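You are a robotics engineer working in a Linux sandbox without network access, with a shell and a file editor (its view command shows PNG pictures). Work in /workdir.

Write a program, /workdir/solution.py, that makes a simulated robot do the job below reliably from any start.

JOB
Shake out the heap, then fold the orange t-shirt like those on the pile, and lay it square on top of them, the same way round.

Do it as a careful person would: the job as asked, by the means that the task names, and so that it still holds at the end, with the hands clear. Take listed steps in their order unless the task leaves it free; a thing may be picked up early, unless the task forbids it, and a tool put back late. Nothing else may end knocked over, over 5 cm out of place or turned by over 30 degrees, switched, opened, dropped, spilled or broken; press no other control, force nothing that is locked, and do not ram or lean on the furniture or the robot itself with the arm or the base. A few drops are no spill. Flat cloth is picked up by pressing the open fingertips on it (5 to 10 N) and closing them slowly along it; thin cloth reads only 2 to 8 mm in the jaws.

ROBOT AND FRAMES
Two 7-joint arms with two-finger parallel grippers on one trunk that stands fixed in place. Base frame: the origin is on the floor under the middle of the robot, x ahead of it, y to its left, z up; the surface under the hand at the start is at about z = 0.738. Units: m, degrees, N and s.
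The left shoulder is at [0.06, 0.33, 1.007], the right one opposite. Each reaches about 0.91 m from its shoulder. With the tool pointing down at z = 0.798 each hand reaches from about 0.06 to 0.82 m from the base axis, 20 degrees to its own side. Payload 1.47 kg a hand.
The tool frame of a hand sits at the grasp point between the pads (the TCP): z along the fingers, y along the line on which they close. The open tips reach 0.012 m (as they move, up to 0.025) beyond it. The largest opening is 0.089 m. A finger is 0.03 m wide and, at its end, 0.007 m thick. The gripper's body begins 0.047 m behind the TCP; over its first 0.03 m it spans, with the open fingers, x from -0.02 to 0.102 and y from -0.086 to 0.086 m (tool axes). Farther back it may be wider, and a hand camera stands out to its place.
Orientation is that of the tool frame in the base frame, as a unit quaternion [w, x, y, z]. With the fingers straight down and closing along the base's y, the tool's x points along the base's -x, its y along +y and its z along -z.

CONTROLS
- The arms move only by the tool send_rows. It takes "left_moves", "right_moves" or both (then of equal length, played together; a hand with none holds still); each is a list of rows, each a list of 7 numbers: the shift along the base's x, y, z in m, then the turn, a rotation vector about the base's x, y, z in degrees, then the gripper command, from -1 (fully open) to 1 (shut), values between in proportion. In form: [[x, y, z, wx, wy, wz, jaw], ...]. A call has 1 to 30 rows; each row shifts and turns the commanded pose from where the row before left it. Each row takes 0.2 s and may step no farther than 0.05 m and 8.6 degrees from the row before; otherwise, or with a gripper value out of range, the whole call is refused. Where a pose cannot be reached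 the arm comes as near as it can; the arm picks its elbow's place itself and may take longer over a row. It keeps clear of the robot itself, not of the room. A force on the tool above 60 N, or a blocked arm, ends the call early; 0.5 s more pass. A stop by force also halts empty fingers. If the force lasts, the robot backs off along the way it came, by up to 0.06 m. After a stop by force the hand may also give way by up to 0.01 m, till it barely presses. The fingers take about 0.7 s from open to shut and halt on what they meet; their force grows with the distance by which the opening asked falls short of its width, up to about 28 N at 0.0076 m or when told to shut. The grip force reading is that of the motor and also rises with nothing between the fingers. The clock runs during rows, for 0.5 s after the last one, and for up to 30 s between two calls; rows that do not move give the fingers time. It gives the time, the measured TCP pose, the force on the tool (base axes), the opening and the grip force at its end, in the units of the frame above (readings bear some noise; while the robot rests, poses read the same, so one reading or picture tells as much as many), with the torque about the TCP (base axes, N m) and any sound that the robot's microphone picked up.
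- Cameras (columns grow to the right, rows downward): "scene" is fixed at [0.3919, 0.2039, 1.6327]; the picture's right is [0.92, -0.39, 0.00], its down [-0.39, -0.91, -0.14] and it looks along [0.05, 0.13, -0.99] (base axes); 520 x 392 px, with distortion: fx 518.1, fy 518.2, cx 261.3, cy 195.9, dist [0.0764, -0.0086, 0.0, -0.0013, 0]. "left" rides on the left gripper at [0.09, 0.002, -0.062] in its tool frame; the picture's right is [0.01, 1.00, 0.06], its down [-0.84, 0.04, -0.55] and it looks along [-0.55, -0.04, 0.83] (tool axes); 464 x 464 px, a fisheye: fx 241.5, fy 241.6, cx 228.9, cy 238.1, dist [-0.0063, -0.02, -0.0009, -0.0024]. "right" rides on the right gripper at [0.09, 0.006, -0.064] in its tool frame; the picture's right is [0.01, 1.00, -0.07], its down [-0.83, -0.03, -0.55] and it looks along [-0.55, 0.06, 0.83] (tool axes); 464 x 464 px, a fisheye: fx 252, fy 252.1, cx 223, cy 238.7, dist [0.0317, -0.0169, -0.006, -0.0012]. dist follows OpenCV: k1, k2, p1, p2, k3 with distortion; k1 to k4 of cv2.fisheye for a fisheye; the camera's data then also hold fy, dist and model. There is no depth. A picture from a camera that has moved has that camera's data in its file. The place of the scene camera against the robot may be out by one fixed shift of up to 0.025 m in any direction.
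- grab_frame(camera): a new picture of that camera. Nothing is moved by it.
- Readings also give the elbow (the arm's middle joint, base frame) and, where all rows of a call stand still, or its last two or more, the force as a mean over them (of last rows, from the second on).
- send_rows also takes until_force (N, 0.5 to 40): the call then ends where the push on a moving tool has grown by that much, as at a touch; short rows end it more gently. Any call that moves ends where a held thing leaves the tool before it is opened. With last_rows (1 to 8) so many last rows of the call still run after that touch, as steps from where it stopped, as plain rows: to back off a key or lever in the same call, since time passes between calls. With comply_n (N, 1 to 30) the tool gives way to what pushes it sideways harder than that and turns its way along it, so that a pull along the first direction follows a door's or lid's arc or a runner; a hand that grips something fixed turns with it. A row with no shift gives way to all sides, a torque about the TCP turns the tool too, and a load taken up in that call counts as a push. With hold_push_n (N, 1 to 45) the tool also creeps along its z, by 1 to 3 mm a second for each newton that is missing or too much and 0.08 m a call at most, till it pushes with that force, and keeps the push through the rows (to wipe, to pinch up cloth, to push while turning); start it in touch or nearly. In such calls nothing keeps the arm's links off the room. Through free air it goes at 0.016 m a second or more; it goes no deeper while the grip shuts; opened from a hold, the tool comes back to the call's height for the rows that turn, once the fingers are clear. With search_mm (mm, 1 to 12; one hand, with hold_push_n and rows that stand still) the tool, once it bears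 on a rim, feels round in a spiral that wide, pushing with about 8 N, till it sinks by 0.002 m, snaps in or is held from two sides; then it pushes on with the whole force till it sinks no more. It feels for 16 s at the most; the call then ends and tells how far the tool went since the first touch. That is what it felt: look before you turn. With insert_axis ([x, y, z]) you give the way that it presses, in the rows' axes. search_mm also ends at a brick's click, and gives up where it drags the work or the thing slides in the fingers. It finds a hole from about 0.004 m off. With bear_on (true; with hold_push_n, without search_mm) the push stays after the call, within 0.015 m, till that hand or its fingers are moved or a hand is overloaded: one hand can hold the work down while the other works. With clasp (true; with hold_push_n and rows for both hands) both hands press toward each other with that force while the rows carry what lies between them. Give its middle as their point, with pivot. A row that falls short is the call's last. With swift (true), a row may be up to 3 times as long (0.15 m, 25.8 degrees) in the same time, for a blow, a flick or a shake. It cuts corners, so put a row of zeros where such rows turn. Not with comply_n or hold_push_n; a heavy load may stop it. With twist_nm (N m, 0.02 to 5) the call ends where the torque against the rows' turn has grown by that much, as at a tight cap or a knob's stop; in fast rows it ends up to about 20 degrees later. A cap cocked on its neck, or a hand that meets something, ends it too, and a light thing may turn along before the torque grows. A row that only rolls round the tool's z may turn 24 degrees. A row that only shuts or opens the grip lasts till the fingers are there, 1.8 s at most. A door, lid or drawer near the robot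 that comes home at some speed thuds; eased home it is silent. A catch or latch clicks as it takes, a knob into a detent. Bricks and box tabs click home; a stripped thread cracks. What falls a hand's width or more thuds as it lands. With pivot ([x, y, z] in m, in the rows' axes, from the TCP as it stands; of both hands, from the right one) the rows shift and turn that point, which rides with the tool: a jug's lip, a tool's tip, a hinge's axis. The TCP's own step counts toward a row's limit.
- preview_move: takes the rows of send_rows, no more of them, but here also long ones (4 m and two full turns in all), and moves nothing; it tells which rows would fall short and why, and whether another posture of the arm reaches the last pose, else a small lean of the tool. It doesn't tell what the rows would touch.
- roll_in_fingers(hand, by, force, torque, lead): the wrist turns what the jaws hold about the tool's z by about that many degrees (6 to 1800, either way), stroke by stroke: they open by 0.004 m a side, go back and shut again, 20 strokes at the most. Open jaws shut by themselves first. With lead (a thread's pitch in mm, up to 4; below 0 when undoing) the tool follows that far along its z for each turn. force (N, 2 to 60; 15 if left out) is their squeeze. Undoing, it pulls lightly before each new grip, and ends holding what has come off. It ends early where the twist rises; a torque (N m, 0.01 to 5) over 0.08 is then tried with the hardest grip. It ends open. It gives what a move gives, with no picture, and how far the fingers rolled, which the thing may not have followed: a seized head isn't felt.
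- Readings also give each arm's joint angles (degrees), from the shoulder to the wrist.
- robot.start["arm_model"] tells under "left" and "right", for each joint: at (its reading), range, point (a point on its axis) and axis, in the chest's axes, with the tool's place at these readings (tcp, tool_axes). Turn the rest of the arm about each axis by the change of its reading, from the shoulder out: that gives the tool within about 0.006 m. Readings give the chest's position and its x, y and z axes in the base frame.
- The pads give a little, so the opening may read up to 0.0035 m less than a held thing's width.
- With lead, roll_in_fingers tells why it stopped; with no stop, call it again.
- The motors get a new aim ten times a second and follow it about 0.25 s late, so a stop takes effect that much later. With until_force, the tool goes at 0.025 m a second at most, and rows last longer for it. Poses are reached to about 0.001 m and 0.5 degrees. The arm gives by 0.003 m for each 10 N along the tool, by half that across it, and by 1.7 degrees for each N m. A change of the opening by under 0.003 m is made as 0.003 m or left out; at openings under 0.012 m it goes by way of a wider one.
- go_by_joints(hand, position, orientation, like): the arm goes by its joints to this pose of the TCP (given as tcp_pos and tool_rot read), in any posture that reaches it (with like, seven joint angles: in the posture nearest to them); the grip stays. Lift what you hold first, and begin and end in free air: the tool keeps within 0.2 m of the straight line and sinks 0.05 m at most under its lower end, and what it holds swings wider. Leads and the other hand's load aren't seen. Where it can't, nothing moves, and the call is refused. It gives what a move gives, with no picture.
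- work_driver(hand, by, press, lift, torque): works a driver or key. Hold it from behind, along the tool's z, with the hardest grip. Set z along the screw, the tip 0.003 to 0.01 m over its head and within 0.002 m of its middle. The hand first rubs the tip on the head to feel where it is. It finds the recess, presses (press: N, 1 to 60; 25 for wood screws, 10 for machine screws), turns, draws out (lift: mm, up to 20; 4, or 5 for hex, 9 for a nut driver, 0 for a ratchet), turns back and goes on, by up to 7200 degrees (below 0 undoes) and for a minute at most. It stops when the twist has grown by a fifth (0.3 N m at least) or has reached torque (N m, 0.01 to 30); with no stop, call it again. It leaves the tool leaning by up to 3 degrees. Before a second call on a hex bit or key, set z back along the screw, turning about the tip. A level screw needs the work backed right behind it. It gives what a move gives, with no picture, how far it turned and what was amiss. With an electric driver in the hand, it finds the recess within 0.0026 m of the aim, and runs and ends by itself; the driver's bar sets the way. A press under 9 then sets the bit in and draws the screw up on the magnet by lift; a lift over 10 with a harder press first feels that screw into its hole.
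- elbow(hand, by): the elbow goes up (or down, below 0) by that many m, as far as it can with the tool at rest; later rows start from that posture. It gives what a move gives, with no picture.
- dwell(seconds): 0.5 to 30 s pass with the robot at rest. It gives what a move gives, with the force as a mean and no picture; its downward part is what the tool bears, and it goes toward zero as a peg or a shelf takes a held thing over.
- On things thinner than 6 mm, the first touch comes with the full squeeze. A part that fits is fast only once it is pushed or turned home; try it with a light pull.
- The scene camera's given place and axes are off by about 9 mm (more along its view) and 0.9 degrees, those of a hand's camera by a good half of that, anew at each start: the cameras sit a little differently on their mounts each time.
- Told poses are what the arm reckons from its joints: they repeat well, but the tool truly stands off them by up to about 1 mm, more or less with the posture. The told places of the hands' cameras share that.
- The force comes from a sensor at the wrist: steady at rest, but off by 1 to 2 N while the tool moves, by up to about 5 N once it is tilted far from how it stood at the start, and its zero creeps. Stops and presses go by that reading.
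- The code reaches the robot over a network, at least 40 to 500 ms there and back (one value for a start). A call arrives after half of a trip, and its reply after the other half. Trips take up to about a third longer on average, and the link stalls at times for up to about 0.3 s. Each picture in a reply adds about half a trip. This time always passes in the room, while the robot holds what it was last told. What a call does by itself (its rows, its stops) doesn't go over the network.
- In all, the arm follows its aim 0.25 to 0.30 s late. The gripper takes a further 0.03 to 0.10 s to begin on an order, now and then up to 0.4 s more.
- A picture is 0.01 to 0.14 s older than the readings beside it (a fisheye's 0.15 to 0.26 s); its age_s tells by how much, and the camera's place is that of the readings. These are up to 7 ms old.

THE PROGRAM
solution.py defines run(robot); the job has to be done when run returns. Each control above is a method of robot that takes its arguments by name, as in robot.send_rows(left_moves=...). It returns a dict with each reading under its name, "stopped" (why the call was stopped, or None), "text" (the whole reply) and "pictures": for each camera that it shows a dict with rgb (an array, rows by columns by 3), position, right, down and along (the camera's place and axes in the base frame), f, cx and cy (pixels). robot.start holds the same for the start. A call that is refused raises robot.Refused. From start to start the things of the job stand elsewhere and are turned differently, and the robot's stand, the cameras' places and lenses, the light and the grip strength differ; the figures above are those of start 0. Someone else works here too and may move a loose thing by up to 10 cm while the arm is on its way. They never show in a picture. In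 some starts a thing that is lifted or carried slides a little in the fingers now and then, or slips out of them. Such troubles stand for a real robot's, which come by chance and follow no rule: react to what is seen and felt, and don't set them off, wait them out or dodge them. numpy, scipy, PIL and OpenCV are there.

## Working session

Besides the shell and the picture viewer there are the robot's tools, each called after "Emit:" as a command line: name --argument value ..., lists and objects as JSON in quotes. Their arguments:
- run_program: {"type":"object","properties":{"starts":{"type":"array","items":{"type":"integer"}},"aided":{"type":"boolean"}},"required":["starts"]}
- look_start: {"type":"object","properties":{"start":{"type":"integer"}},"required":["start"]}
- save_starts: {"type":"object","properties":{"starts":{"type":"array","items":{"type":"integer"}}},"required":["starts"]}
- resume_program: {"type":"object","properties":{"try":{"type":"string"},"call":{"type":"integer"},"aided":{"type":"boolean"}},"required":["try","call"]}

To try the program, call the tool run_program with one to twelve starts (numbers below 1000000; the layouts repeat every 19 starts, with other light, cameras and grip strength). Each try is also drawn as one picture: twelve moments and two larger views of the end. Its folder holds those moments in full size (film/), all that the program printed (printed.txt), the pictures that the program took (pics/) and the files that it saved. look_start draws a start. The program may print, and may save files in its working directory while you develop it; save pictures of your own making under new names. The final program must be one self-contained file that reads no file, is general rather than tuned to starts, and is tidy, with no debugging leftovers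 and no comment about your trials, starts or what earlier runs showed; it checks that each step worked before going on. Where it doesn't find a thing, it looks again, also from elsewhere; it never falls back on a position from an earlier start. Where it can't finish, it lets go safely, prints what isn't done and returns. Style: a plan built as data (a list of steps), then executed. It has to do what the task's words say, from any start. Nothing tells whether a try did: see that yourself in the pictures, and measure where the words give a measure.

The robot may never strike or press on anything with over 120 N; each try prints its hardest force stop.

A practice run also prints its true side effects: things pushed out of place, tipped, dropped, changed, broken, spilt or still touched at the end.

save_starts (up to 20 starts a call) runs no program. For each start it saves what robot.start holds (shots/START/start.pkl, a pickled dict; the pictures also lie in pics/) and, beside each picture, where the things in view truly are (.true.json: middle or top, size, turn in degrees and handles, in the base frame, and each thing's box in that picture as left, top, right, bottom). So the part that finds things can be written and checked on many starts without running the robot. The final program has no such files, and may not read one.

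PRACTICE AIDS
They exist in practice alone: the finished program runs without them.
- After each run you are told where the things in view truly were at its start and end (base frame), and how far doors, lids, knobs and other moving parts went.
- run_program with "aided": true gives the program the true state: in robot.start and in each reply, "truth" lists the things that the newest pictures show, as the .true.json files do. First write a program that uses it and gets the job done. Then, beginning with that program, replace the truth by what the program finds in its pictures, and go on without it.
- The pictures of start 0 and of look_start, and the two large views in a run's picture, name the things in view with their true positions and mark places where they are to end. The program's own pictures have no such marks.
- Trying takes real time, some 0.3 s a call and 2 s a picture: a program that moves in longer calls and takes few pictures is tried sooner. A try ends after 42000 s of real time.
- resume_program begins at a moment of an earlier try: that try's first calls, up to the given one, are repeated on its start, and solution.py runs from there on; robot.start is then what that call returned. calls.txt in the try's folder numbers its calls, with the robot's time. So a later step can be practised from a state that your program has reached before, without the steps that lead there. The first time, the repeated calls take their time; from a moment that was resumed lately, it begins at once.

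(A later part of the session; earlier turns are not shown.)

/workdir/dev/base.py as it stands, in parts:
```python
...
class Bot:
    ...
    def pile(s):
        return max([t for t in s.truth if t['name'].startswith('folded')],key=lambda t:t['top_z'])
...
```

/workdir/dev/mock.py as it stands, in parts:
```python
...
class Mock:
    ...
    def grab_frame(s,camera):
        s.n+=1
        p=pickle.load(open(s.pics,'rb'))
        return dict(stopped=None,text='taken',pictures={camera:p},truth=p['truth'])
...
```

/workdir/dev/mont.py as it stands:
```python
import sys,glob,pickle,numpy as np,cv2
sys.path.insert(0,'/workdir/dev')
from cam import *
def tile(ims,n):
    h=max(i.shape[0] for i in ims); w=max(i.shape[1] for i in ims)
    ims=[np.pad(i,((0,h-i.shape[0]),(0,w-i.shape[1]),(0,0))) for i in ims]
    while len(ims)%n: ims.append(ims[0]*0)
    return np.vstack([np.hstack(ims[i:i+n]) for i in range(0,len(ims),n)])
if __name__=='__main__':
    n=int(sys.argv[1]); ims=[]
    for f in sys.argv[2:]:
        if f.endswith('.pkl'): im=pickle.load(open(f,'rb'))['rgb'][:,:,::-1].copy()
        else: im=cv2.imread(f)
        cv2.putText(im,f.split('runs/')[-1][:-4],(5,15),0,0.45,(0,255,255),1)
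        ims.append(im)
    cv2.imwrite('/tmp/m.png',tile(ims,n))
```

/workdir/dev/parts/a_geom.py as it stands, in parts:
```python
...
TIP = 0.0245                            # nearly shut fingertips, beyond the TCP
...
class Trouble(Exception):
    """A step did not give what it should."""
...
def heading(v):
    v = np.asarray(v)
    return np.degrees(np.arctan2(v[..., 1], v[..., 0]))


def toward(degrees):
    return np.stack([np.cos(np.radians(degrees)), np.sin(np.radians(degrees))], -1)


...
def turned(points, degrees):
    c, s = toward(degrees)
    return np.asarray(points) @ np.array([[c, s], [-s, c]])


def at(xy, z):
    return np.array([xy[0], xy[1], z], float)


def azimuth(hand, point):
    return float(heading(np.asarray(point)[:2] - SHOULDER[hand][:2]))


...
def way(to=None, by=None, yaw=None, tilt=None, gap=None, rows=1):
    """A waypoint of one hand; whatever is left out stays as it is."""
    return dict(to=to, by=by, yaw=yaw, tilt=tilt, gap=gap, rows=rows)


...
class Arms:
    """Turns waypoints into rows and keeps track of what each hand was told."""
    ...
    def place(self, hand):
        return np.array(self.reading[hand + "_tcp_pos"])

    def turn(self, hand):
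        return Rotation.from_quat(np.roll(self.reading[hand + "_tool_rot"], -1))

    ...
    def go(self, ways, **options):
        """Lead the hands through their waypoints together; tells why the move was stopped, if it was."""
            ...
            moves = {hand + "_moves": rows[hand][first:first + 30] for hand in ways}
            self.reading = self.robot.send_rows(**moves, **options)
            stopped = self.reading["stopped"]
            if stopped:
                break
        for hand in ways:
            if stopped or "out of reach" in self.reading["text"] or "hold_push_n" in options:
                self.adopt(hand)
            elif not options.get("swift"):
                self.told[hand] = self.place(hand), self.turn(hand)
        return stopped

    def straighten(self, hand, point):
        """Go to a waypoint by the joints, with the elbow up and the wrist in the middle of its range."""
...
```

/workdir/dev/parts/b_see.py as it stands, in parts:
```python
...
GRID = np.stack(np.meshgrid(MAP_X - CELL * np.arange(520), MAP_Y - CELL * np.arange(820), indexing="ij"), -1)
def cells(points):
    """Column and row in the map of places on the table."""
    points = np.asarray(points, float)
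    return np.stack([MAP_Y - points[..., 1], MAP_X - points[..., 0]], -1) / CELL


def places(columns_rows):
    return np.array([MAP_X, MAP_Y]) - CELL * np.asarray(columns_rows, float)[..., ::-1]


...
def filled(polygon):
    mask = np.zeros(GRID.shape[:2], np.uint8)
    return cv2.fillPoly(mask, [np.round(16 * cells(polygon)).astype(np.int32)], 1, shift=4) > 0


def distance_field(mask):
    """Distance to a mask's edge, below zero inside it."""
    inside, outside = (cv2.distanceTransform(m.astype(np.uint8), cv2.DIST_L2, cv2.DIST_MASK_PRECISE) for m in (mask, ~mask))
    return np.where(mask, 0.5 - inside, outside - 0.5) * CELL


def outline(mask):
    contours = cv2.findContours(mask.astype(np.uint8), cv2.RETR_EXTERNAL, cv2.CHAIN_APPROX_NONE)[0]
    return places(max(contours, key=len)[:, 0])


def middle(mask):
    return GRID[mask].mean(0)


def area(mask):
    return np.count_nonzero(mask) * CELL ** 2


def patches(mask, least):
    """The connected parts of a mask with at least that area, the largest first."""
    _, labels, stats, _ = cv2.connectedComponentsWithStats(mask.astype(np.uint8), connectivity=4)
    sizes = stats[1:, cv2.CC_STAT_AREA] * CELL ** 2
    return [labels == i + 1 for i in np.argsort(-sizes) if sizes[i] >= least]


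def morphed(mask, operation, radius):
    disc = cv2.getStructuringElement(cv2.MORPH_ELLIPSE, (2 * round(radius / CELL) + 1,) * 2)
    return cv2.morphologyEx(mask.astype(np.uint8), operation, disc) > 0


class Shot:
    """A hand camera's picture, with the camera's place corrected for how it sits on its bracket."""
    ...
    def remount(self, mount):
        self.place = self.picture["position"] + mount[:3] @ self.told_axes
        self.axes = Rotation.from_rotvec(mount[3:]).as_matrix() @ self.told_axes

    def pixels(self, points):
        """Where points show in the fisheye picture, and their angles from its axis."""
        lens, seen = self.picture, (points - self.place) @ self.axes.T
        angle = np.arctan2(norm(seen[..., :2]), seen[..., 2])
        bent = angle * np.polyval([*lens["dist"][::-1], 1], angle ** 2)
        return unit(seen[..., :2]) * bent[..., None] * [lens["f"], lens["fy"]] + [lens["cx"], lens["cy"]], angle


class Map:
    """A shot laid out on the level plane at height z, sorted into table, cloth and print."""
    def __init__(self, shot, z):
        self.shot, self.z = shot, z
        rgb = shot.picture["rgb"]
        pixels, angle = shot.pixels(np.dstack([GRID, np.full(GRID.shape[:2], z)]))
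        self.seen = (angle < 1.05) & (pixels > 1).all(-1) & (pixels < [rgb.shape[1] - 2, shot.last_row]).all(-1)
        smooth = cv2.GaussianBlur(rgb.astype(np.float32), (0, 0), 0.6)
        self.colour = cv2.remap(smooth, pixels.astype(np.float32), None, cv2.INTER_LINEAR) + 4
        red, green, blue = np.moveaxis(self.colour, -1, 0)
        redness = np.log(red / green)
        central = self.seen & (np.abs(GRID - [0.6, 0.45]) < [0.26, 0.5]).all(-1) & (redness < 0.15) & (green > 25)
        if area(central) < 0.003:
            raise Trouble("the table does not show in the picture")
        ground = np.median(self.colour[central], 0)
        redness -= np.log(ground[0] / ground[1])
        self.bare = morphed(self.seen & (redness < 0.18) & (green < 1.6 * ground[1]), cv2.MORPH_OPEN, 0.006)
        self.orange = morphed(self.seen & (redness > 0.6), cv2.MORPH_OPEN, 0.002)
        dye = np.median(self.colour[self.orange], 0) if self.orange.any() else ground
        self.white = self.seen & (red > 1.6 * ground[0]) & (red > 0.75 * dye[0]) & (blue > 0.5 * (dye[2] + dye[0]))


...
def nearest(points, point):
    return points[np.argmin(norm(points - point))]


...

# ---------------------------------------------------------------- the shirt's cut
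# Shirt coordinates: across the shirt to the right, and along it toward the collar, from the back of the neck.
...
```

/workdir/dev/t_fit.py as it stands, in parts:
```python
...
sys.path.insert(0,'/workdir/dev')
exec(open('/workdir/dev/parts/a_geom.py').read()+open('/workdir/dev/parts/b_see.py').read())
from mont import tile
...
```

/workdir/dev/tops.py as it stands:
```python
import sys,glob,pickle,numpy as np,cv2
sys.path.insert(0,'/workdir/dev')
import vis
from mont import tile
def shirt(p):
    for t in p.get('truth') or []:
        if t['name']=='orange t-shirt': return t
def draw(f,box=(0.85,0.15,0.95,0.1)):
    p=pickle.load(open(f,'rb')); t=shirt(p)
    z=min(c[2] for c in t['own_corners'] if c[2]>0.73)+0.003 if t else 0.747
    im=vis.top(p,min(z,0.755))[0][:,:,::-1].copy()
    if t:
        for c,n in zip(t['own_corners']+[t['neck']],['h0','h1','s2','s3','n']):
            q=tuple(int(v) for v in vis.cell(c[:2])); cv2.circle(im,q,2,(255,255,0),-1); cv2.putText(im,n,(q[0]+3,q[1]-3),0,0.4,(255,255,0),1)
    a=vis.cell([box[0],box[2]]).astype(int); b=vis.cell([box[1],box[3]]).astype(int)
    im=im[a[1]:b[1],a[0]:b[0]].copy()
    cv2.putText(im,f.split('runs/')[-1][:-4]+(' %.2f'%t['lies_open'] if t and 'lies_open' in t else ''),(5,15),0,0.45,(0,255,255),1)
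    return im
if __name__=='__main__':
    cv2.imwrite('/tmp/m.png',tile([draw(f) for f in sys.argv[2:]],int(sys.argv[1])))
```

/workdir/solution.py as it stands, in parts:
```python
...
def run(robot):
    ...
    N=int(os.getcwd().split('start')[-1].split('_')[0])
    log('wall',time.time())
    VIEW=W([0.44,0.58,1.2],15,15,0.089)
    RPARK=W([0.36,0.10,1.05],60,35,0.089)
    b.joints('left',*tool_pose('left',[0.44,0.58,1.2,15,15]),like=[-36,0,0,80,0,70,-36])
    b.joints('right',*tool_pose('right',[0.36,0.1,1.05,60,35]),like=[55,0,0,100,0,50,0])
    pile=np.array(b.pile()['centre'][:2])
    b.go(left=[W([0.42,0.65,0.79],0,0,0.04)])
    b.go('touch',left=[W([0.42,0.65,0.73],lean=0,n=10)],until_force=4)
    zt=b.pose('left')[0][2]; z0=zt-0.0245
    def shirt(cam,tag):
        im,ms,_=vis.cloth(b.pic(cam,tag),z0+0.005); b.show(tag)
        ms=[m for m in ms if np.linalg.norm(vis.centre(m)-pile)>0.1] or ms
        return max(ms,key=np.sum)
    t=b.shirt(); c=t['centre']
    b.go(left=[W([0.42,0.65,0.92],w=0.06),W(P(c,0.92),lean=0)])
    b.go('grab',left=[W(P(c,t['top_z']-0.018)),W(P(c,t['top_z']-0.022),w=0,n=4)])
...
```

View /workdir/start0/pics/000_scene.png

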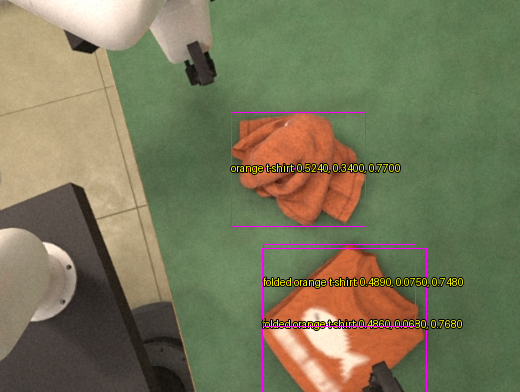

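```bash
cd /workdir; ls runs/004_start1 runs/004_start1/film; python3 dev/tops.py 4 runs/004_start{0,1,4,5}/p*top3.pkl runs/004_start{0,1,4,5}/p*top4.pkl runs/004_start{8,9}/p*top3.pkl runs/004_start{8,9}/p*top4.pkl; cat shots/0/pics/000_scene.true.json | head -c 2500
```

```text
runs/004_start1:
calls.txt
film
film.png
log.txt
p001_left_top1.pkl
p002_left_pinch.pkl
p003_left_top2.pkl
p004_right_pinch.pkl
p005_left_pinch.pkl
p006_right_held.pkl
p007_scene_held.pkl
p008_left_top3.pkl
pics
printed.txt
solution.py

runs/004_start1/film:
00_0s.png
01_7s.png
02_14s.png
03_28s.png
04_35s.png
05_44s.png
06_50s.png
07_55s.png
08_64s.png
09_73s.png
10_80s.png
11_83s.png
{"time_s": 0.0, "things": [{"name": "orange t-shirt", "centre": [0.524, 0.34, 0.77], "corners": [[0.431, 0.403, 0.742], [0.558, 0.218, 0.747], [0.617, 0.285, 0.74], [0.466, 0.447, 0.742]], "top_z": 0.849, "own_corners": [[0.446, 0.345, 0.74], [0.518, 0.346, 0.74], [0.562, 0.237, 0.739], [0.479, 0.423, 0.739]], "lies_open": 0.21, "neck": [0.605, 0.308, 0.743], "box": [231, 112, 365, 226]}, {"name": "folded orange t-shirt", "centre": [0.486, 0.068, 0.768], "corners": [[0.357, 0.101, 0.768], [0.397, -0.033, 0.768], [0.597, 0.003, 0.774], [0.544, 0.182, 0.776]], "top_z": 0.779, "box": [262, 248, 426, 395]}, {"name": "folded orange t-shirt", "centre": [0.489, 0.075, 0.748], "corners": [[0.363, 0.114, 0.751], [0.397, -0.021, 0.75], [0.597, 0.006, 0.755], [0.553, 0.186, 0.756]], "top_z": 0.758, "box": [263, 244, 415, 326]}]}Traceback (most recent call last):
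  File "/workdir/dev/tops.py", line 20, in <module>
    cv2.imwrite('/tmp/m.png',tile([draw(f) for f in sys.argv[2:]],int(sys.argv[1])))
                                   ~~~~^^^
  File "/workdir/dev/tops.py", line 9, in draw
    p=pickle.load(open(f,'rb')); t=shirt(p)
                  ~~~~^^^^^^^^
FileNotFoundError: [Errno 2] No such file or directory: 'runs/004_start1/p*top4.pkl'
```

View /tmp/m.png

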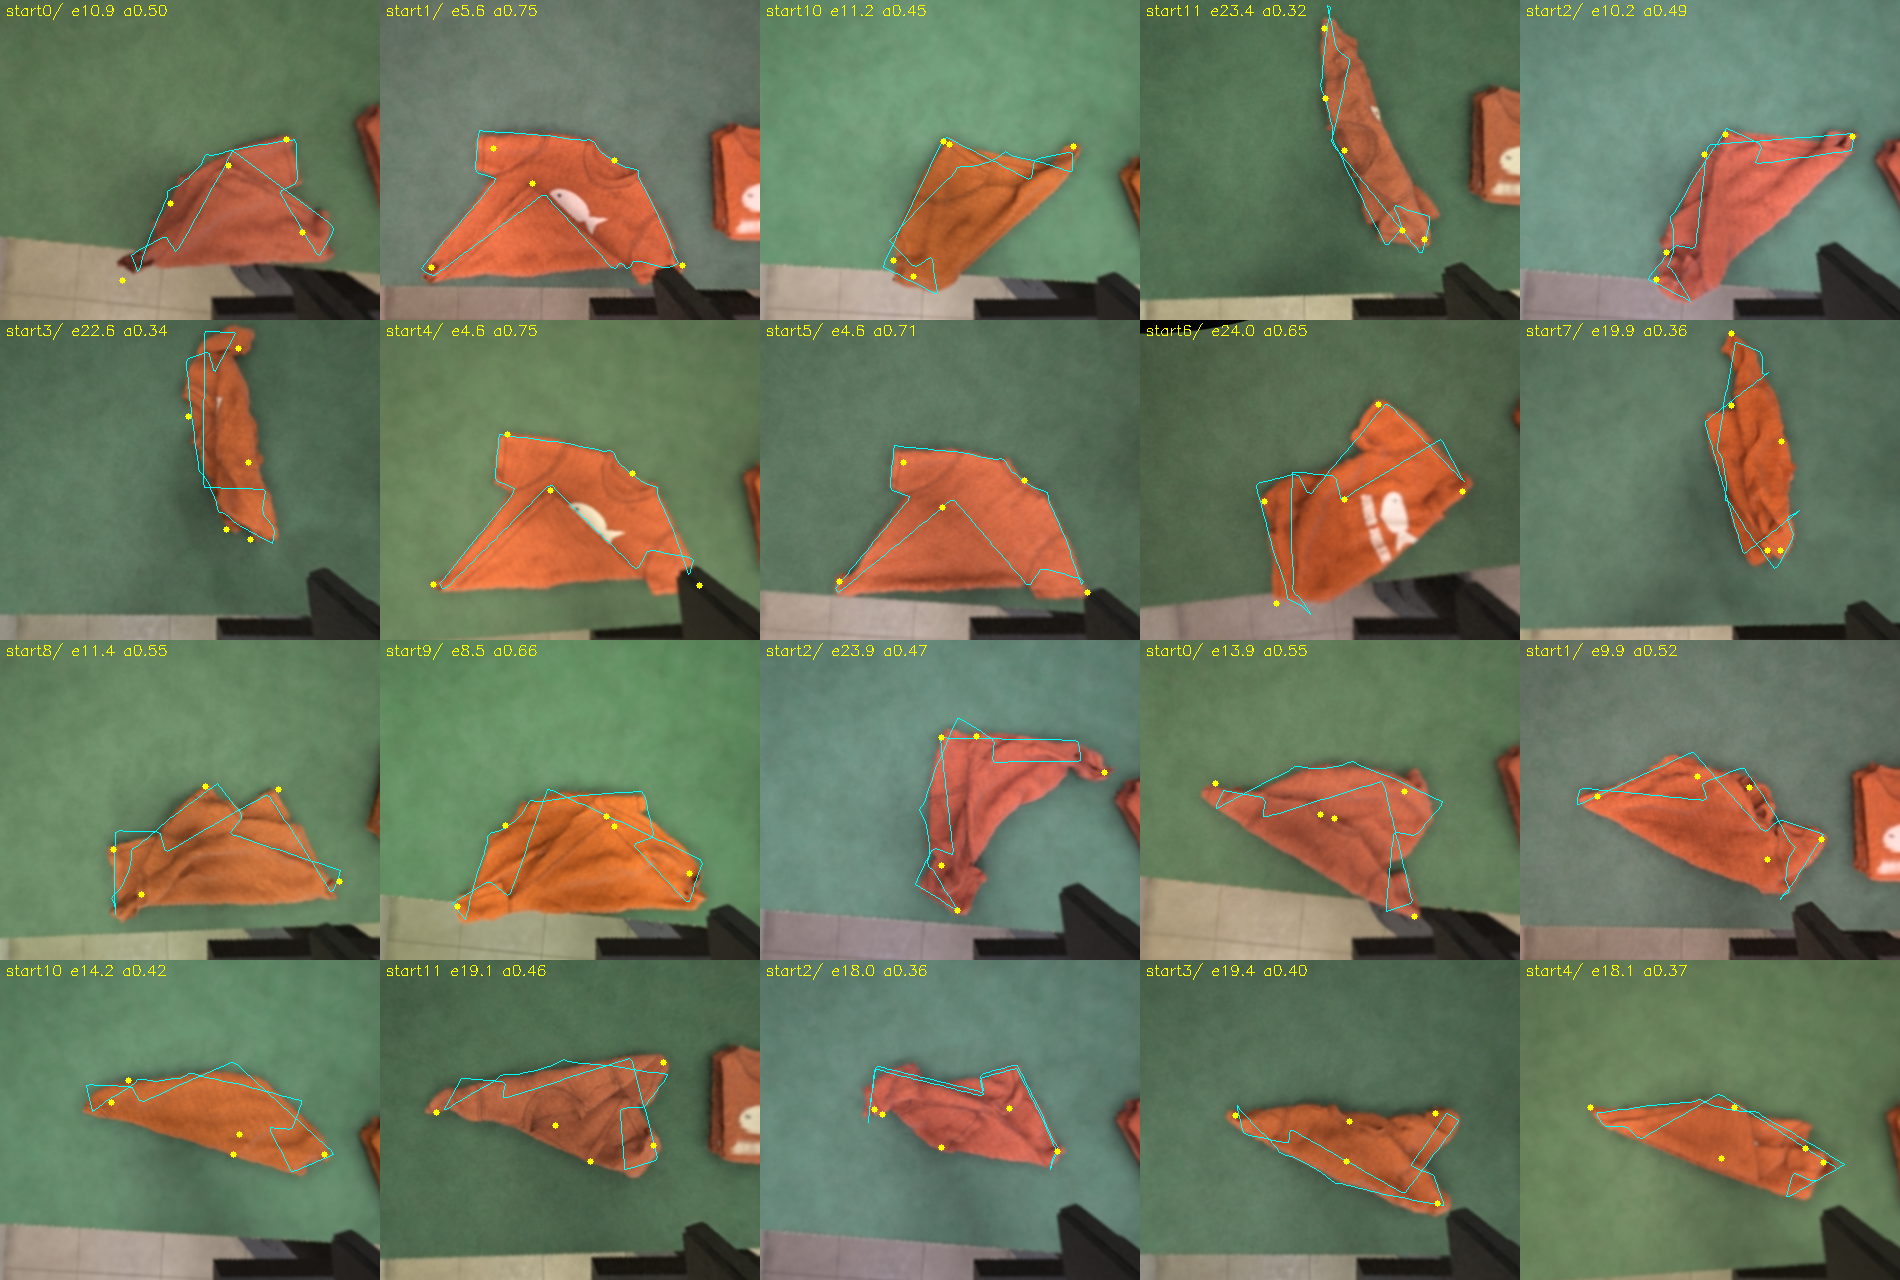

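```bash
cd /workdir; grep -h "TRUTH top3" runs/004_start{1,4,5}/log.txt | cut -c1-220; grep -h "touch\|pinch\|stretch\|span" runs/004_start4/log.txt | cut -c1-260; cat dev/chain.py | head -40; python3 - <<'E'
import pickle
for n in range(19):
    s=pickle.load(open(f'/workdir/shots/{n}/start.pkl','rb')); print(n,s['left_tcp_pos'],s['right_tcp_pos'],end=' | ')
print({k:(v if k!='rgb' else v.shape) for k,v in s['pictures']['left'].items()})
E
```

```text
   TRUTH top3 open 0.68 own [[0.266, 0.798, 0.773], [0.433, 0.595, 0.763], [0.269, 0.296, 0.761], [0.504, 0.673, 0.75]] neck [0.48, 0.432, 0.751] top 0.778
   TRUTH top3 open 0.69 own [[0.271, 0.793, 0.743], [0.459, 0.56, 0.754], [0.27, 0.261, 0.747], [0.571, 0.646, 0.746]] neck [0.494, 0.396, 0.74] top 0.76
   TRUTH top3 open 0.66 own [[0.425, 0.536, 0.742], [0.277, 0.741, 0.741], [0.515, 0.613, 0.74], [0.255, 0.246, 0.749]] neck [0.479, 0.372, 0.741] top 0.766
send_rows touch real 2 t=12.8 stop=stopped in row 6 (left hand): the force on the tool changed by as much l:[0.4204, 0.65, 0.7622] F[0.0, 0.1, 0.3] w0.0396 q[-43, 22, 1, 126, -1, 32, -41]
pinch left [0.553 0.387] lean 0.0
send_rows touch real 27 t=33.7 stop=stopped in row 4 (left hand): the force on the tool changed by as much l:[0.5531, 0.3861, 0.7672] F[-1.2, 0.0, 2.5] w0.0383 q[-24, 24, 17, 122, -13, 34, -64]
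send_rows pinch real 56 t=36.1 stop= l:[0.5549, 0.3868, 0.7667] F[-0.4, 0.2, 5.5] w0.004 q[-24, 25, 18, 122, -12, 34, -65]
grab_frame left pinch real 4
pinch right [0.387 0.284] lean 0.5
send_rows touch real 16 t=50.2 stop=stopped in row 4 (right hand): the force on the tool changed by as muc r:[0.3881, 0.2827, 0.7628] F[-0.3, 0.0, 0.4] w0.0396 q[61, 60, 2, 59, -1, 60, -23]
send_rows pinch real 145 t=57.4 stop= r:[0.3876, 0.2844, 0.7632] F[-2.7, 0.0, 5.6] w0.0017 q[61, 60, 2, 59, -2, 60, -22]
grab_frame right pinch real 3
pinch left [0.495 0.745] lean 0.0
send_rows touch real 40 t=61.7 stop=stopped in row 4 (left hand): the force on the tool changed by as much l:[0.4951, 0.7442, 0.7624] F[-0.3, -0.4, 0.9] w0.0399 q[-44, 40, 1, 96, 0, 44, 16]
send_rows pinch real 155 t=68.7 stop= l:[0.4962, 0.7454, 0.7629] F[-2.0, -0.6, 5.8] w0.004 q[-44, 40, 0, 95, -1, 44, 16]
grab_frame left pinch real 3
send_rows stretch real 95 t=77.0 stop= l:[0.4305, 0.7918, 1.1187] F[-0.2, -0.9, -0.1] w0.004 q[-46, 26, -8, 58, 4, 94, 37]
span 0.5362011792440214
   TRUTH stretched open 0.13 own [[0.43, 0.809, 1.096], [0.449, 0.554, 0.945], [0.429, 0.256, 1.128], [0.435, 0.631, 0.826]] neck [0.434, 0.395, 0.907] top 1.138
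pinch right [nan nan] lean 0.0
import numpy as np
def sim(rows,x0,h0,L,om,drag,damp,N=12,dt=0.004):
    B,R,_=rows.shape; l=L/N
    way=np.concatenate([np.zeros((B,1,2)),np.cumsum(rows,1)],1)+np.stack([x0,h0],-1)[:,None]
    p=np.repeat(way[:,:1],N+1,1); p[:,:,1]-=l*np.arange(N+1); v=np.zeros_like(p)
    h=way[:,0].copy(); hv=np.zeros_like(h); minx=np.full(B,9.)
    for k in range(int((R*0.2+0.8)/dt)):
        t=min(k*dt/0.2,R-1e-6); i=int(t); aim=way[:,i]+(way[:,i+1]-way[:,i])*(t-i)
        hv+=dt*(om*om*(aim-h)-2*om*hv); h=h+dt*hv
        tg=np.gradient(p,axis=1); tg/=np.linalg.norm(tg,axis=2,keepdims=True)+1e-9
        vn=v-tg*(v*tg).sum(2,keepdims=True)
        v=v-dt*(drag*vn*np.linalg.norm(vn,axis=2,keepdims=True)+damp*v); v[:,:,1]-=9.81*dt
        q=p+dt*v
        for it in range(6):
            for s in (0,1):
                q[:,0]=h
                a=q[:,s:-1:2]; b=q[:,s+1::2]; d=b-a; n=np.linalg.norm(d,axis=2,keepdims=True); c=0.5*d*(1-l/n); a+=c; b-=c
        q[:,0]=h
        pen=np.maximum(-q[:,:,1],0); q[:,:,1]+=pen; dx=q[:,:,0]-p[:,:,0]; q[:,:,0]-=np.clip(dx,-0.6*pen,0.6*pen)
        v=(q-p)/dt; p=q; minx=np.minimum(minx,p[:,:,0].min(1))
    return p,way,minx
if __name__=='__main__':
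    rng=np.random.default_rng(0)
    for R in (6,8):
        mu=np.zeros((R+1,2)); mu[:,0]=0.42; mu[:,1]=np.r_[[0.45]*(R-2),0.33,0.19,0.06]; sd=np.ones_like(mu)*[0.12,0.05]
        for g in range(14):
            w=mu+sd*rng.standard_normal((400,R+1,2)); w[0]=mu
            w[:,:,0]=np.clip(w[:,:,0],0.28,0.53); w[:,:,1]=np.clip(w[:,:,1],0.04,0.47); w[:,0,1]=np.maximum(w[:,0,1],0.39); w[:,-1]=[0.33,0.04]
            for _ in range(30):
                d=np.diff(w,axis=1); n=np.linalg.norm(d,axis=2,keepdims=True); c=0.5*d*np.maximum(1-0.143/(n+1e-9),0); w[:,:-1]+=c; w[:,1:-1]-=c[:,:-1]
            rows=np.diff(w,axis=1); sc=0; tips=[]
            for om,dr,da in ((8,1.5,0.3),(16,3,1.0)):
                p,_,mx=sim(rows,w[:,0,0],w[:,0,1],0.36,om,dr,da); tips.append(p[:,-1,0]); sc=sc+p[:,-1,0]-np.maximum(0.15-mx,0)
            sc-=5*np.maximum(np.linalg.norm(rows,axis=2).max(1)-0.147,0)
            e=np.argsort(-sc)[:30]; mu=w[e].mean(0); sd=w[e].std(0)*1.1+0.003
        print(R,np.round(w[e[0]],2).tolist(),[round(t[e[0]],3) for t in tips])
0 [0.4252, 0.4789, 1.0414] [0.4628, 0.0063, 1.0748] | 1 [0.3578, 0.4181, 1.0935] [0.46, 0.0535, 1.0165] | 2 [0.3597, 0.5304, 1.1172] [0.4627, 0.0154, 1.0418] | 3 [0.4452, 0.4948, 1.0139] [0.5183, 0.0131, 1.0422] | 4 [0.3771, 0.5008, 1.0486] [0.4616, 0.0282, 1.0514] | 5 [0.389, 0.5094, 1.0691] [0.463, 0.009, 1.0319] | 6 [0.4087, 0.4938, 1.0384] [0.3907, 0.0327, 1.0624] | 7 [0.3712, 0.5227, 1.1146] [0.463, 0.0003, 1.0173] | 8 [0.3924, 0.5069, 1.0973] [0.4551, 0.0852, 1.025] | 9 [0.4456, 0.4694, 1.0884] [0.4626, 0.0078, 1.0547] | 10 [0.3974, 0.527, 1.1137] [0.4627, 0.003, 1.0502] | 11 [0.4059, 0.4545, 1.1057] [0.3875, 0.0546, 1.0951] | 12 [0.3749, 0.4025, 1.0668] [0.3885, 0.051, 1.049] | 13 [0.3859, 0.4629, 1.0828] [0.4626, 0.011, 1.0584] |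 14 [0.4428, 0.4633, 1.001] [0.3831, 0.0775, 1.0832] | 15 [0.4182, 0.4856, 1.0246] [0.3893, 0.0426, 1.0527] | 16 [0.3772, 0.5176, 1.0995] [0.3901, 0.0344, 1.0779] | 17 [0.3662, 0.5258, 1.08] [0.4561, 0.0743, 1.0529] | 18 [0.3462, 0.4801, 1.1174] [0.4537, 0.09, 1.0193] | {'position': array([0.2521, 0.474 , 1.1779]), 'right': array([-0.0122,  0.9972, -0.0729]), 'down': array([0.834 , 0.0505, 0.5495]), 'along': array([ 0.5516, -0.0541, -0.8324]), 'f': 250.9, 'cx': 234.6, 'cy': 228.8, 'fy': 251.0, 'dist': array([-0.0275, -0.0259,  0.0006, -0.002 ]), 'model': 'fisheye', 'age_s': 0.215, 'rgb': (464, 464, 3)}
```

```bash
cd /workdir; python3 - <<'E'
import re
p='dev/parts/b_see.py'; s=open(p).read()
s=s.replace('''# ---------------------------------------------------------------- the shirt's cut''','''class Frame:
    """A place on the table and a heading; its own coordinates run to the right and ahead."""

    def __init__(self, origin, ahead):
        self.origin, self.ahead = np.asarray(origin, float), float(ahead)

    def on_table(self, points):
        return self.origin + turned(points, self.ahead - 90)

    def own(self, points):
        return turned(points - self.origin, 90 - self.ahead)


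class Box(Frame):
    """The rectangle that folded cloth fills, heading roughly the given way."""

    def __init__(self, mask, roughly):
        points = GRID[mask]

        def extent(ahead):
            return np.percentile(turned(points, 90 - ahead), [1.5, 98.5], axis=0)

        ahead = min(roughly + np.arange(-40.1, 41), key=lambda a: np.prod(np.diff(extent(a), axis=0)))
        low, high = extent(ahead)
        super().__init__(turned((low + high) / 2, ahead - 90), ahead)
        self.size = (high - low) / 0.97

    def zone(self, margin):
        return (np.abs(self.own(GRID)) < self.size / 2 + margin).all(-1)


def folded_shirt(view):
    """The squarest thick patch of cloth that shows a print; the print lies toward the end without the collar."""
    best, best_score = None, 0.001
    for core in patches(distance_field(view.cloth) < -0.06, 0.001):
        around = view.cloth & (distance_field(core) < 0.09)
        mark = view.white & (distance_field(core) < 0.055)
        if mark.any():
            box = Box(around, heading(middle(around) - middle(mark)))
            score = area(mark) * (area(around & box.zone(0)) / area(around | box.zone(0))) ** 4
            if score > best_score:
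                best, best_score = box, score
    return best


def match(view, pattern, near):
    """Where in a map a square piece of another map shows again, or None."""
    reach, size = 20, len(pattern)
    window = cv2.getRectSubPix(view.colour[..., 2].copy(), (size + 2 * reach,) * 2, tuple(cells(near)))
    likeness = cv2.resize(cv2.matchTemplate(window, pattern, cv2.TM_CCOEFF_NORMED), None, fx=9, fy=9,
                          interpolation=cv2.INTER_CUBIC)
    _, best, _, spot = cv2.minMaxLoc(likeness)
    return places(cells(near) + (np.array(spot) - 4) / 9 - reach) if best > 0.8 else None


def camera_mount(sightings, guess):
    """How the camera sits on its bracket, and where a point is, from its pixels in several shots."""
    def misses(values):
        for shot, _ in sightings:
            shot.remount(values[:6])
        return np.concatenate([(shot.pixels(values[6:])[0] - pixel) / 0.4 for shot, pixel in sightings]
                              + [values[:3] / 0.004, values[3:6] / 0.008])

    found = least_squares(misses, np.r_[np.zeros(6), guess], x_scale=0.01, loss="soft_l1")
    note('mount', found.x, 'misses', found.fun)  #DEV
    return found.x[:6], found.x[6:], np.abs(found.fun).max() < 5


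# ---------------------------------------------------------------- the shirt's cut''')
s=s.replace('''        self.white = self.seen & (red > 1.6 * ground[0]) & (red > 0.75 * dye[0]) & (blue > 0.5 * (dye[2] + dye[0]))
''','''        white = self.seen & (redness > 0.12) & (red > 0.8 * dye[0]) & (green > 0.5 * (dye[0] + dye[1]))
        self.cloth = ndi.binary_fill_holes(self.orange | white & morphed(self.orange, cv2.MORPH_CLOSE, 0.03))
        self.white = white & self.cloth & (blue > 1.6 * dye[2])
''')
open(p,'w').write(s)
p='dev/parts/a_geom.py'; s=open(p).read()
s=s.replace('''            elif not options.get("swift"):''','''            elif not options.get("swift") or np.abs(rows[hand][-1][:6]).max() < 1e-6:''')
open(p,'w').write(s)
E
cat > dev/parts/c_survey.py <<'E'
# ---------------------------------------------------------------- looking round

OVERVIEW = np.array([0.42, 0.55, 1.28])
PARK = way((0.34, -0.22, 1.05), yaw=25, tilt=(0, 0))
TABLE_GUESS, PILE_GUESS = 0.738, 0.04
# Looks at the pile: the hand's turn from the arm's heading, its offset to the right and ahead, and its height.
PILE_LOOKS = [(0, 0, -0.06, 0.24), (0, 0.15, 0, 0.2), (0, -0.15, -0.12, 0.4), (125, 0, -0.02, 0.2),
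              (125, -0.14, 0.12, 0.42), (-125, 0, -0.02, 0.2), (-125, 0.14, 0.08, 0.42)]


class Bench:
    """The robot at its table: what it has found out about both, and its ways of looking."""

    def __init__(self, robot):
        self.robot, self.arms = robot, Arms(robot)
        self.mount, self.table = np.zeros(6), TABLE_GUESS
        self.room = self.pile = self.pile_top = None

    def shoot(self, point, yaw=0.0, tilt=(10, 0)):
        self.arms.go({"left": [way(point, yaw=yaw, tilt=tilt), way(rows=2)]}, swift=True)
        picture = self.robot.grab_frame(camera="left")["pictures"]["left"]
        return Shot(picture, self.arms.place("left"), self.arms.turn("left"), self.mount)

    def find_table(self):
        """See how far the table reaches and feel how high it is."""
        self.arms.straighten("right", PARK)
        self.arms.straighten("left", way(OVERVIEW, yaw=0, tilt=(10, 0)))
        bare = Map(self.shoot(OVERVIEW), self.table).bare
        bare = patches(bare, 0)[0]
        self.room = -distance_field(filled(cv2.convexHull(outline(bare).astype(np.float32))[:, 0]))
        spot = nearest(GRID[distance_field(bare) < -0.12], OVERVIEW[:2])
        self.arms.go({"left": [way(at(spot, self.table + 0.2), tilt=(0, 0), gap=0.03), way(at(spot, self.table + 0.06))]})
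        if not self.arms.go({"left": [way(by=(0, 0, -0.07), rows=12)]}, until_force=4):
            raise Trouble("the table was not felt")
        self.table = self.arms.place("left")[2] - TIP
        self.arms.go({"left": [way(by=(0, 0, 0.2))]})

    def spot_pile(self):
        for shift in ((0, -0.35, 0), (0, 0, 0), (-0.05, -0.5, -0.03), (0, 0.2, 0)):
            box = folded_shirt(Map(self.shoot(OVERVIEW + shift), self.table + PILE_GUESS))
            if box:
                return box
        raise Trouble("the pile was not found")

    def shoot_pile(self, turn, right, ahead, height):
        yaw = azimuth("left", self.pile.origin) + turn
        return self.shoot(at(Frame(self.pile.origin, yaw).on_table((right, ahead)), self.pile_top + height), yaw, (0, 0))

    def find_pile(self):
        """Find the pile; its print, seen from several sides, tells its height and how the camera sits."""
        self.pile, self.pile_top = self.spot_pile(), self.table + PILE_GUESS
        shots = [self.shoot_pile(*look) for look in PILE_LOOKS]
        for _ in range(2):
            views = [Map(shot, self.pile_top) for shot in shots]
            mark = self.pile.on_table((0, -0.03))
            pattern = cv2.getRectSubPix(views[0].colour[..., 2].copy(), (55, 55), tuple(cells(mark)))
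            found = [(view.shot, match(view, pattern, mark)) for view in views]
            sightings = [(shot, shot.pixels(at(spot, self.pile_top))[0]) for shot, spot in found if spot is not None]
            mount, point, agreed = camera_mount(sightings, at(mark, self.pile_top))
            self.pile_top = point[2]
        if len(sightings) < 4 or not agreed:
            raise Trouble("the looks at the pile do not agree")
        self.mount = mount
        self.pile = folded_shirt(Map(shots[0], self.pile_top - 0.008)) or self.pile
        note('pile', self.pile.origin, self.pile.ahead, self.pile.size, self.pile_top, 'table', self.table)  #DEV


E
cat > dev/wrap.py <<'E'
"""practice only: logs every call and keeps the pictures"""
import os,time,pickle,traceback,numpy as np
np.set_printoptions(precision=4,suppress=True,linewidth=250,legacy='1.25')
def note(*a):
    with open('log.txt','a') as f: print(*[round(x,4) if isinstance(x,float) else x for x in a],file=f)
def number():
    try: return int(os.getcwd().split('start')[-1].split('_')[0])
    except Exception: return 0
class TimeUp(BaseException): pass
class Logged:
    def __init__(s,robot,limit=1e9):
        s.r=robot; s.start=robot.start; s.Refused=robot.Refused; s.n=0; s.last=robot.start; s.tag=''; s.t0=time.time(); s.limit=limit; s.truth=robot.start.get('truth'); s.job=None
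    def shirt(s):
        for t in s.truth or []:
            if t['name']=='orange t-shirt': return t
    def show(s,tag=''):
        t=s.shirt()
        if t: note('   TRUTH',tag,'open',t.get('lies_open'),'own',t.get('own_corners'),'neck',t.get('neck'),'top',t['top_z'])
    def __getattr__(s,name):
        def call(**kw):
            if time.time()-s.t0>s.limit: raise TimeUp()
            t=time.time(); s.n+=1
            who='/'.join(f.name for f in traceback.extract_stack()[:-1] if 'solution' in f.filename and f.name not in('go','run','carry_out','<module>'))
            try: r=getattr(s.r,name)(**kw)
            except s.Refused as e: note(s.n,name,who,'REFUSED',e); raise
            if r.get('truth'): s.truth=r['truth']
            msg=f"[{s.n}] {who} real {time.time()-t:.0f}"
            if 'left_tcp_pos' in r:
                s.last=r; msg+=f" t={r['time_s']} {(r['stopped'] or '')[:90]}"
                for h in('left','right'):
                    if h+'_moves' in kw or kw.get('hand')==h:
                        msg+=f" {h[0]}:{r[h+'_tcp_pos']} F{r[h+'_ft_force']} w{r[h+'_grip_width']} q{[round(a) for a in r[h+'_joint angles']]}"
                ex=[l for l in r['text'].split('\n') if l and not l.startswith(('left_','right_','time_s','chest','left joints','right joints','stopped in'))]
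                if ex: msg+=' EXTRA'+str(ex)
            else:
                cam=kw['camera']; j=s.job
                state=dict(mount=j.mount,table=j.table,pile=j.pile and (j.pile.origin,j.pile.ahead,j.pile.size),pile_top=j.pile_top) if j else {}
                pickle.dump(dict(r['pictures'][cam],truth=r.get('truth'),cam=cam,state=state,read={k:v for k,v in s.last.items() if k not in('pictures','text','truth')}),open(f"p{s.n:03d}_{who.split('/')[0]}_{cam[0]}.pkl",'wb'))
            note(msg)
            return r
        return call
E
cat > dev/build.py <<'E'
"""build.py dev MAIN.py | final"""
import sys,glob,re
s=''.join(open(f).read() for f in sorted(glob.glob('/workdir/dev/parts/*.py')))
if sys.argv[1]=='final':
    s=''.join(l for l in s.splitlines(True) if '#DEV' not in l).rstrip()+'\n'
    open('/workdir/solution.py','w').write(s)
else:
    head="\nimport sys; sys.path.insert(0,'/workdir/dev')\nfrom wrap import note, number, Logged, TimeUp\n"
    open('/workdir/dev/lib.py','w').write(s+"\ndef note(*a): pass\n")
    open('/workdir/solution.py','w').write(s+head+open(sys.argv[2]).read())
E
cat > dev/m_survey.py <<'E'
import traceback
def run(robot):
    robot=Logged(robot); b=robot.job=Bench(robot)
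    try:
        b.find_table(); b.find_pile()
        b.shoot(OVERVIEW)
        N=number()
        # two hands close together, in the air
        for c,ahead in (((0.3,0.5),0),((0.6,0.1),-15+N%4*18)):
            f=Frame(c,ahead); lean=(10,20,28)[N%3]
            for half in (0.12,0.07,0.06,0.055):
                note('half',half,'lean',lean)
                b.arms.go({'left':[way(at(f.on_table((-half,0)),0.97),yaw=ahead+90,tilt=lean*toward(ahead-90),gap=0.06)],'right':[way(at(f.on_table((half,0)),0.97),yaw=ahead+90,tilt=38*toward(ahead+90),gap=0.06)]},**({'until_force':8} if half<0.1 else {}))
            b.arms.go({'left':[way(by=(0,0.1,0))]})
    except Exception as e:
        note(traceback.format_exc()); print('EXC',repr(e)[:100])
E
python3 dev/build.py dev dev/m_survey.py; cat dev/cam.py; python3 dev/mont.py 4 runs/004_start4/p002_left_pinch.pkl runs/004_start4/p008_left_top3.pkl runs/004_start4/film/0[78]*
```

```text
import numpy as np, cv2, json, pickle
def project(pic, P):
    P=np.asarray(P,float)
    d=P-np.asarray(pic['position'])
    x=d@np.asarray(pic['right']); y=d@np.asarray(pic['down']); z=d@np.asarray(pic['along'])
    k=pic['dist']
    if pic['model']=='fisheye':
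        r=np.hypot(x,y)+1e-12
        th=np.arctan2(r,z)
        t2=th*th
        td=th*(1+t2*(k[0]+t2*(k[1]+t2*(k[2]+t2*k[3]))))
        u=x/r*td; v=y/r*td
        ok=th<1.15
    else:
        ok=z>0.05
        z=np.where(ok,z,1)
        a=x/z;b=y/z;r2=a*a+b*b
        s=1+r2*(k[0]+r2*(k[1]+r2*k[4]))
        u=a*s+2*k[2]*a*b+k[3]*(r2+2*a*a); v=b*s+k[2]*(r2+2*b*b)+2*k[3]*a*b
        ok=ok&(r2<1)
    return pic['f']*u+pic['cx'], pic['fy']*v+pic['cy'], ok
def ortho(pic,z,x0=0.0,x1=1.3,y0=-0.5,y1=1.4,res=0.004):
    xs=np.arange(x1,x0,-res); ys=np.arange(y1,y0,-res)
    X,Y=np.meshgrid(xs,ys,indexing='ij')
    u,v,ok=project(pic,np.stack([X,Y,np.full_like(X,z)],-1))
    im=cv2.remap(pic['rgb'],u.astype(np.float32),v.astype(np.float32),cv2.INTER_CUBIC)
    im[~ok]=0
    return im
def loadpic(path):
    p=json.load(open(path.replace('.png','.json')))
    p['rgb']=cv2.imread(path)[:,:,::-1].copy()
    return p
def rays(pic,uv):
    uv=np.asarray(uv,float).reshape(-1,1,2)
    K=np.array([[pic['f'],0,pic['cx']],[0,pic['fy'],pic['cy']],[0,0,1.]])
    n=(cv2.fisheye.undistortPoints(uv,K,np.array(pic['dist'],float)) if pic['model']=='fisheye' else cv2.undistortPoints(uv,K,np.array(pic['dist'],float)))[:,0]
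    d=n[:,:1]*np.asarray(pic['right'])+n[:,1:]*np.asarray(pic['down'])+np.asarray(pic['along'])
    return d/np.linalg.norm(d,axis=1)[:,None]
```

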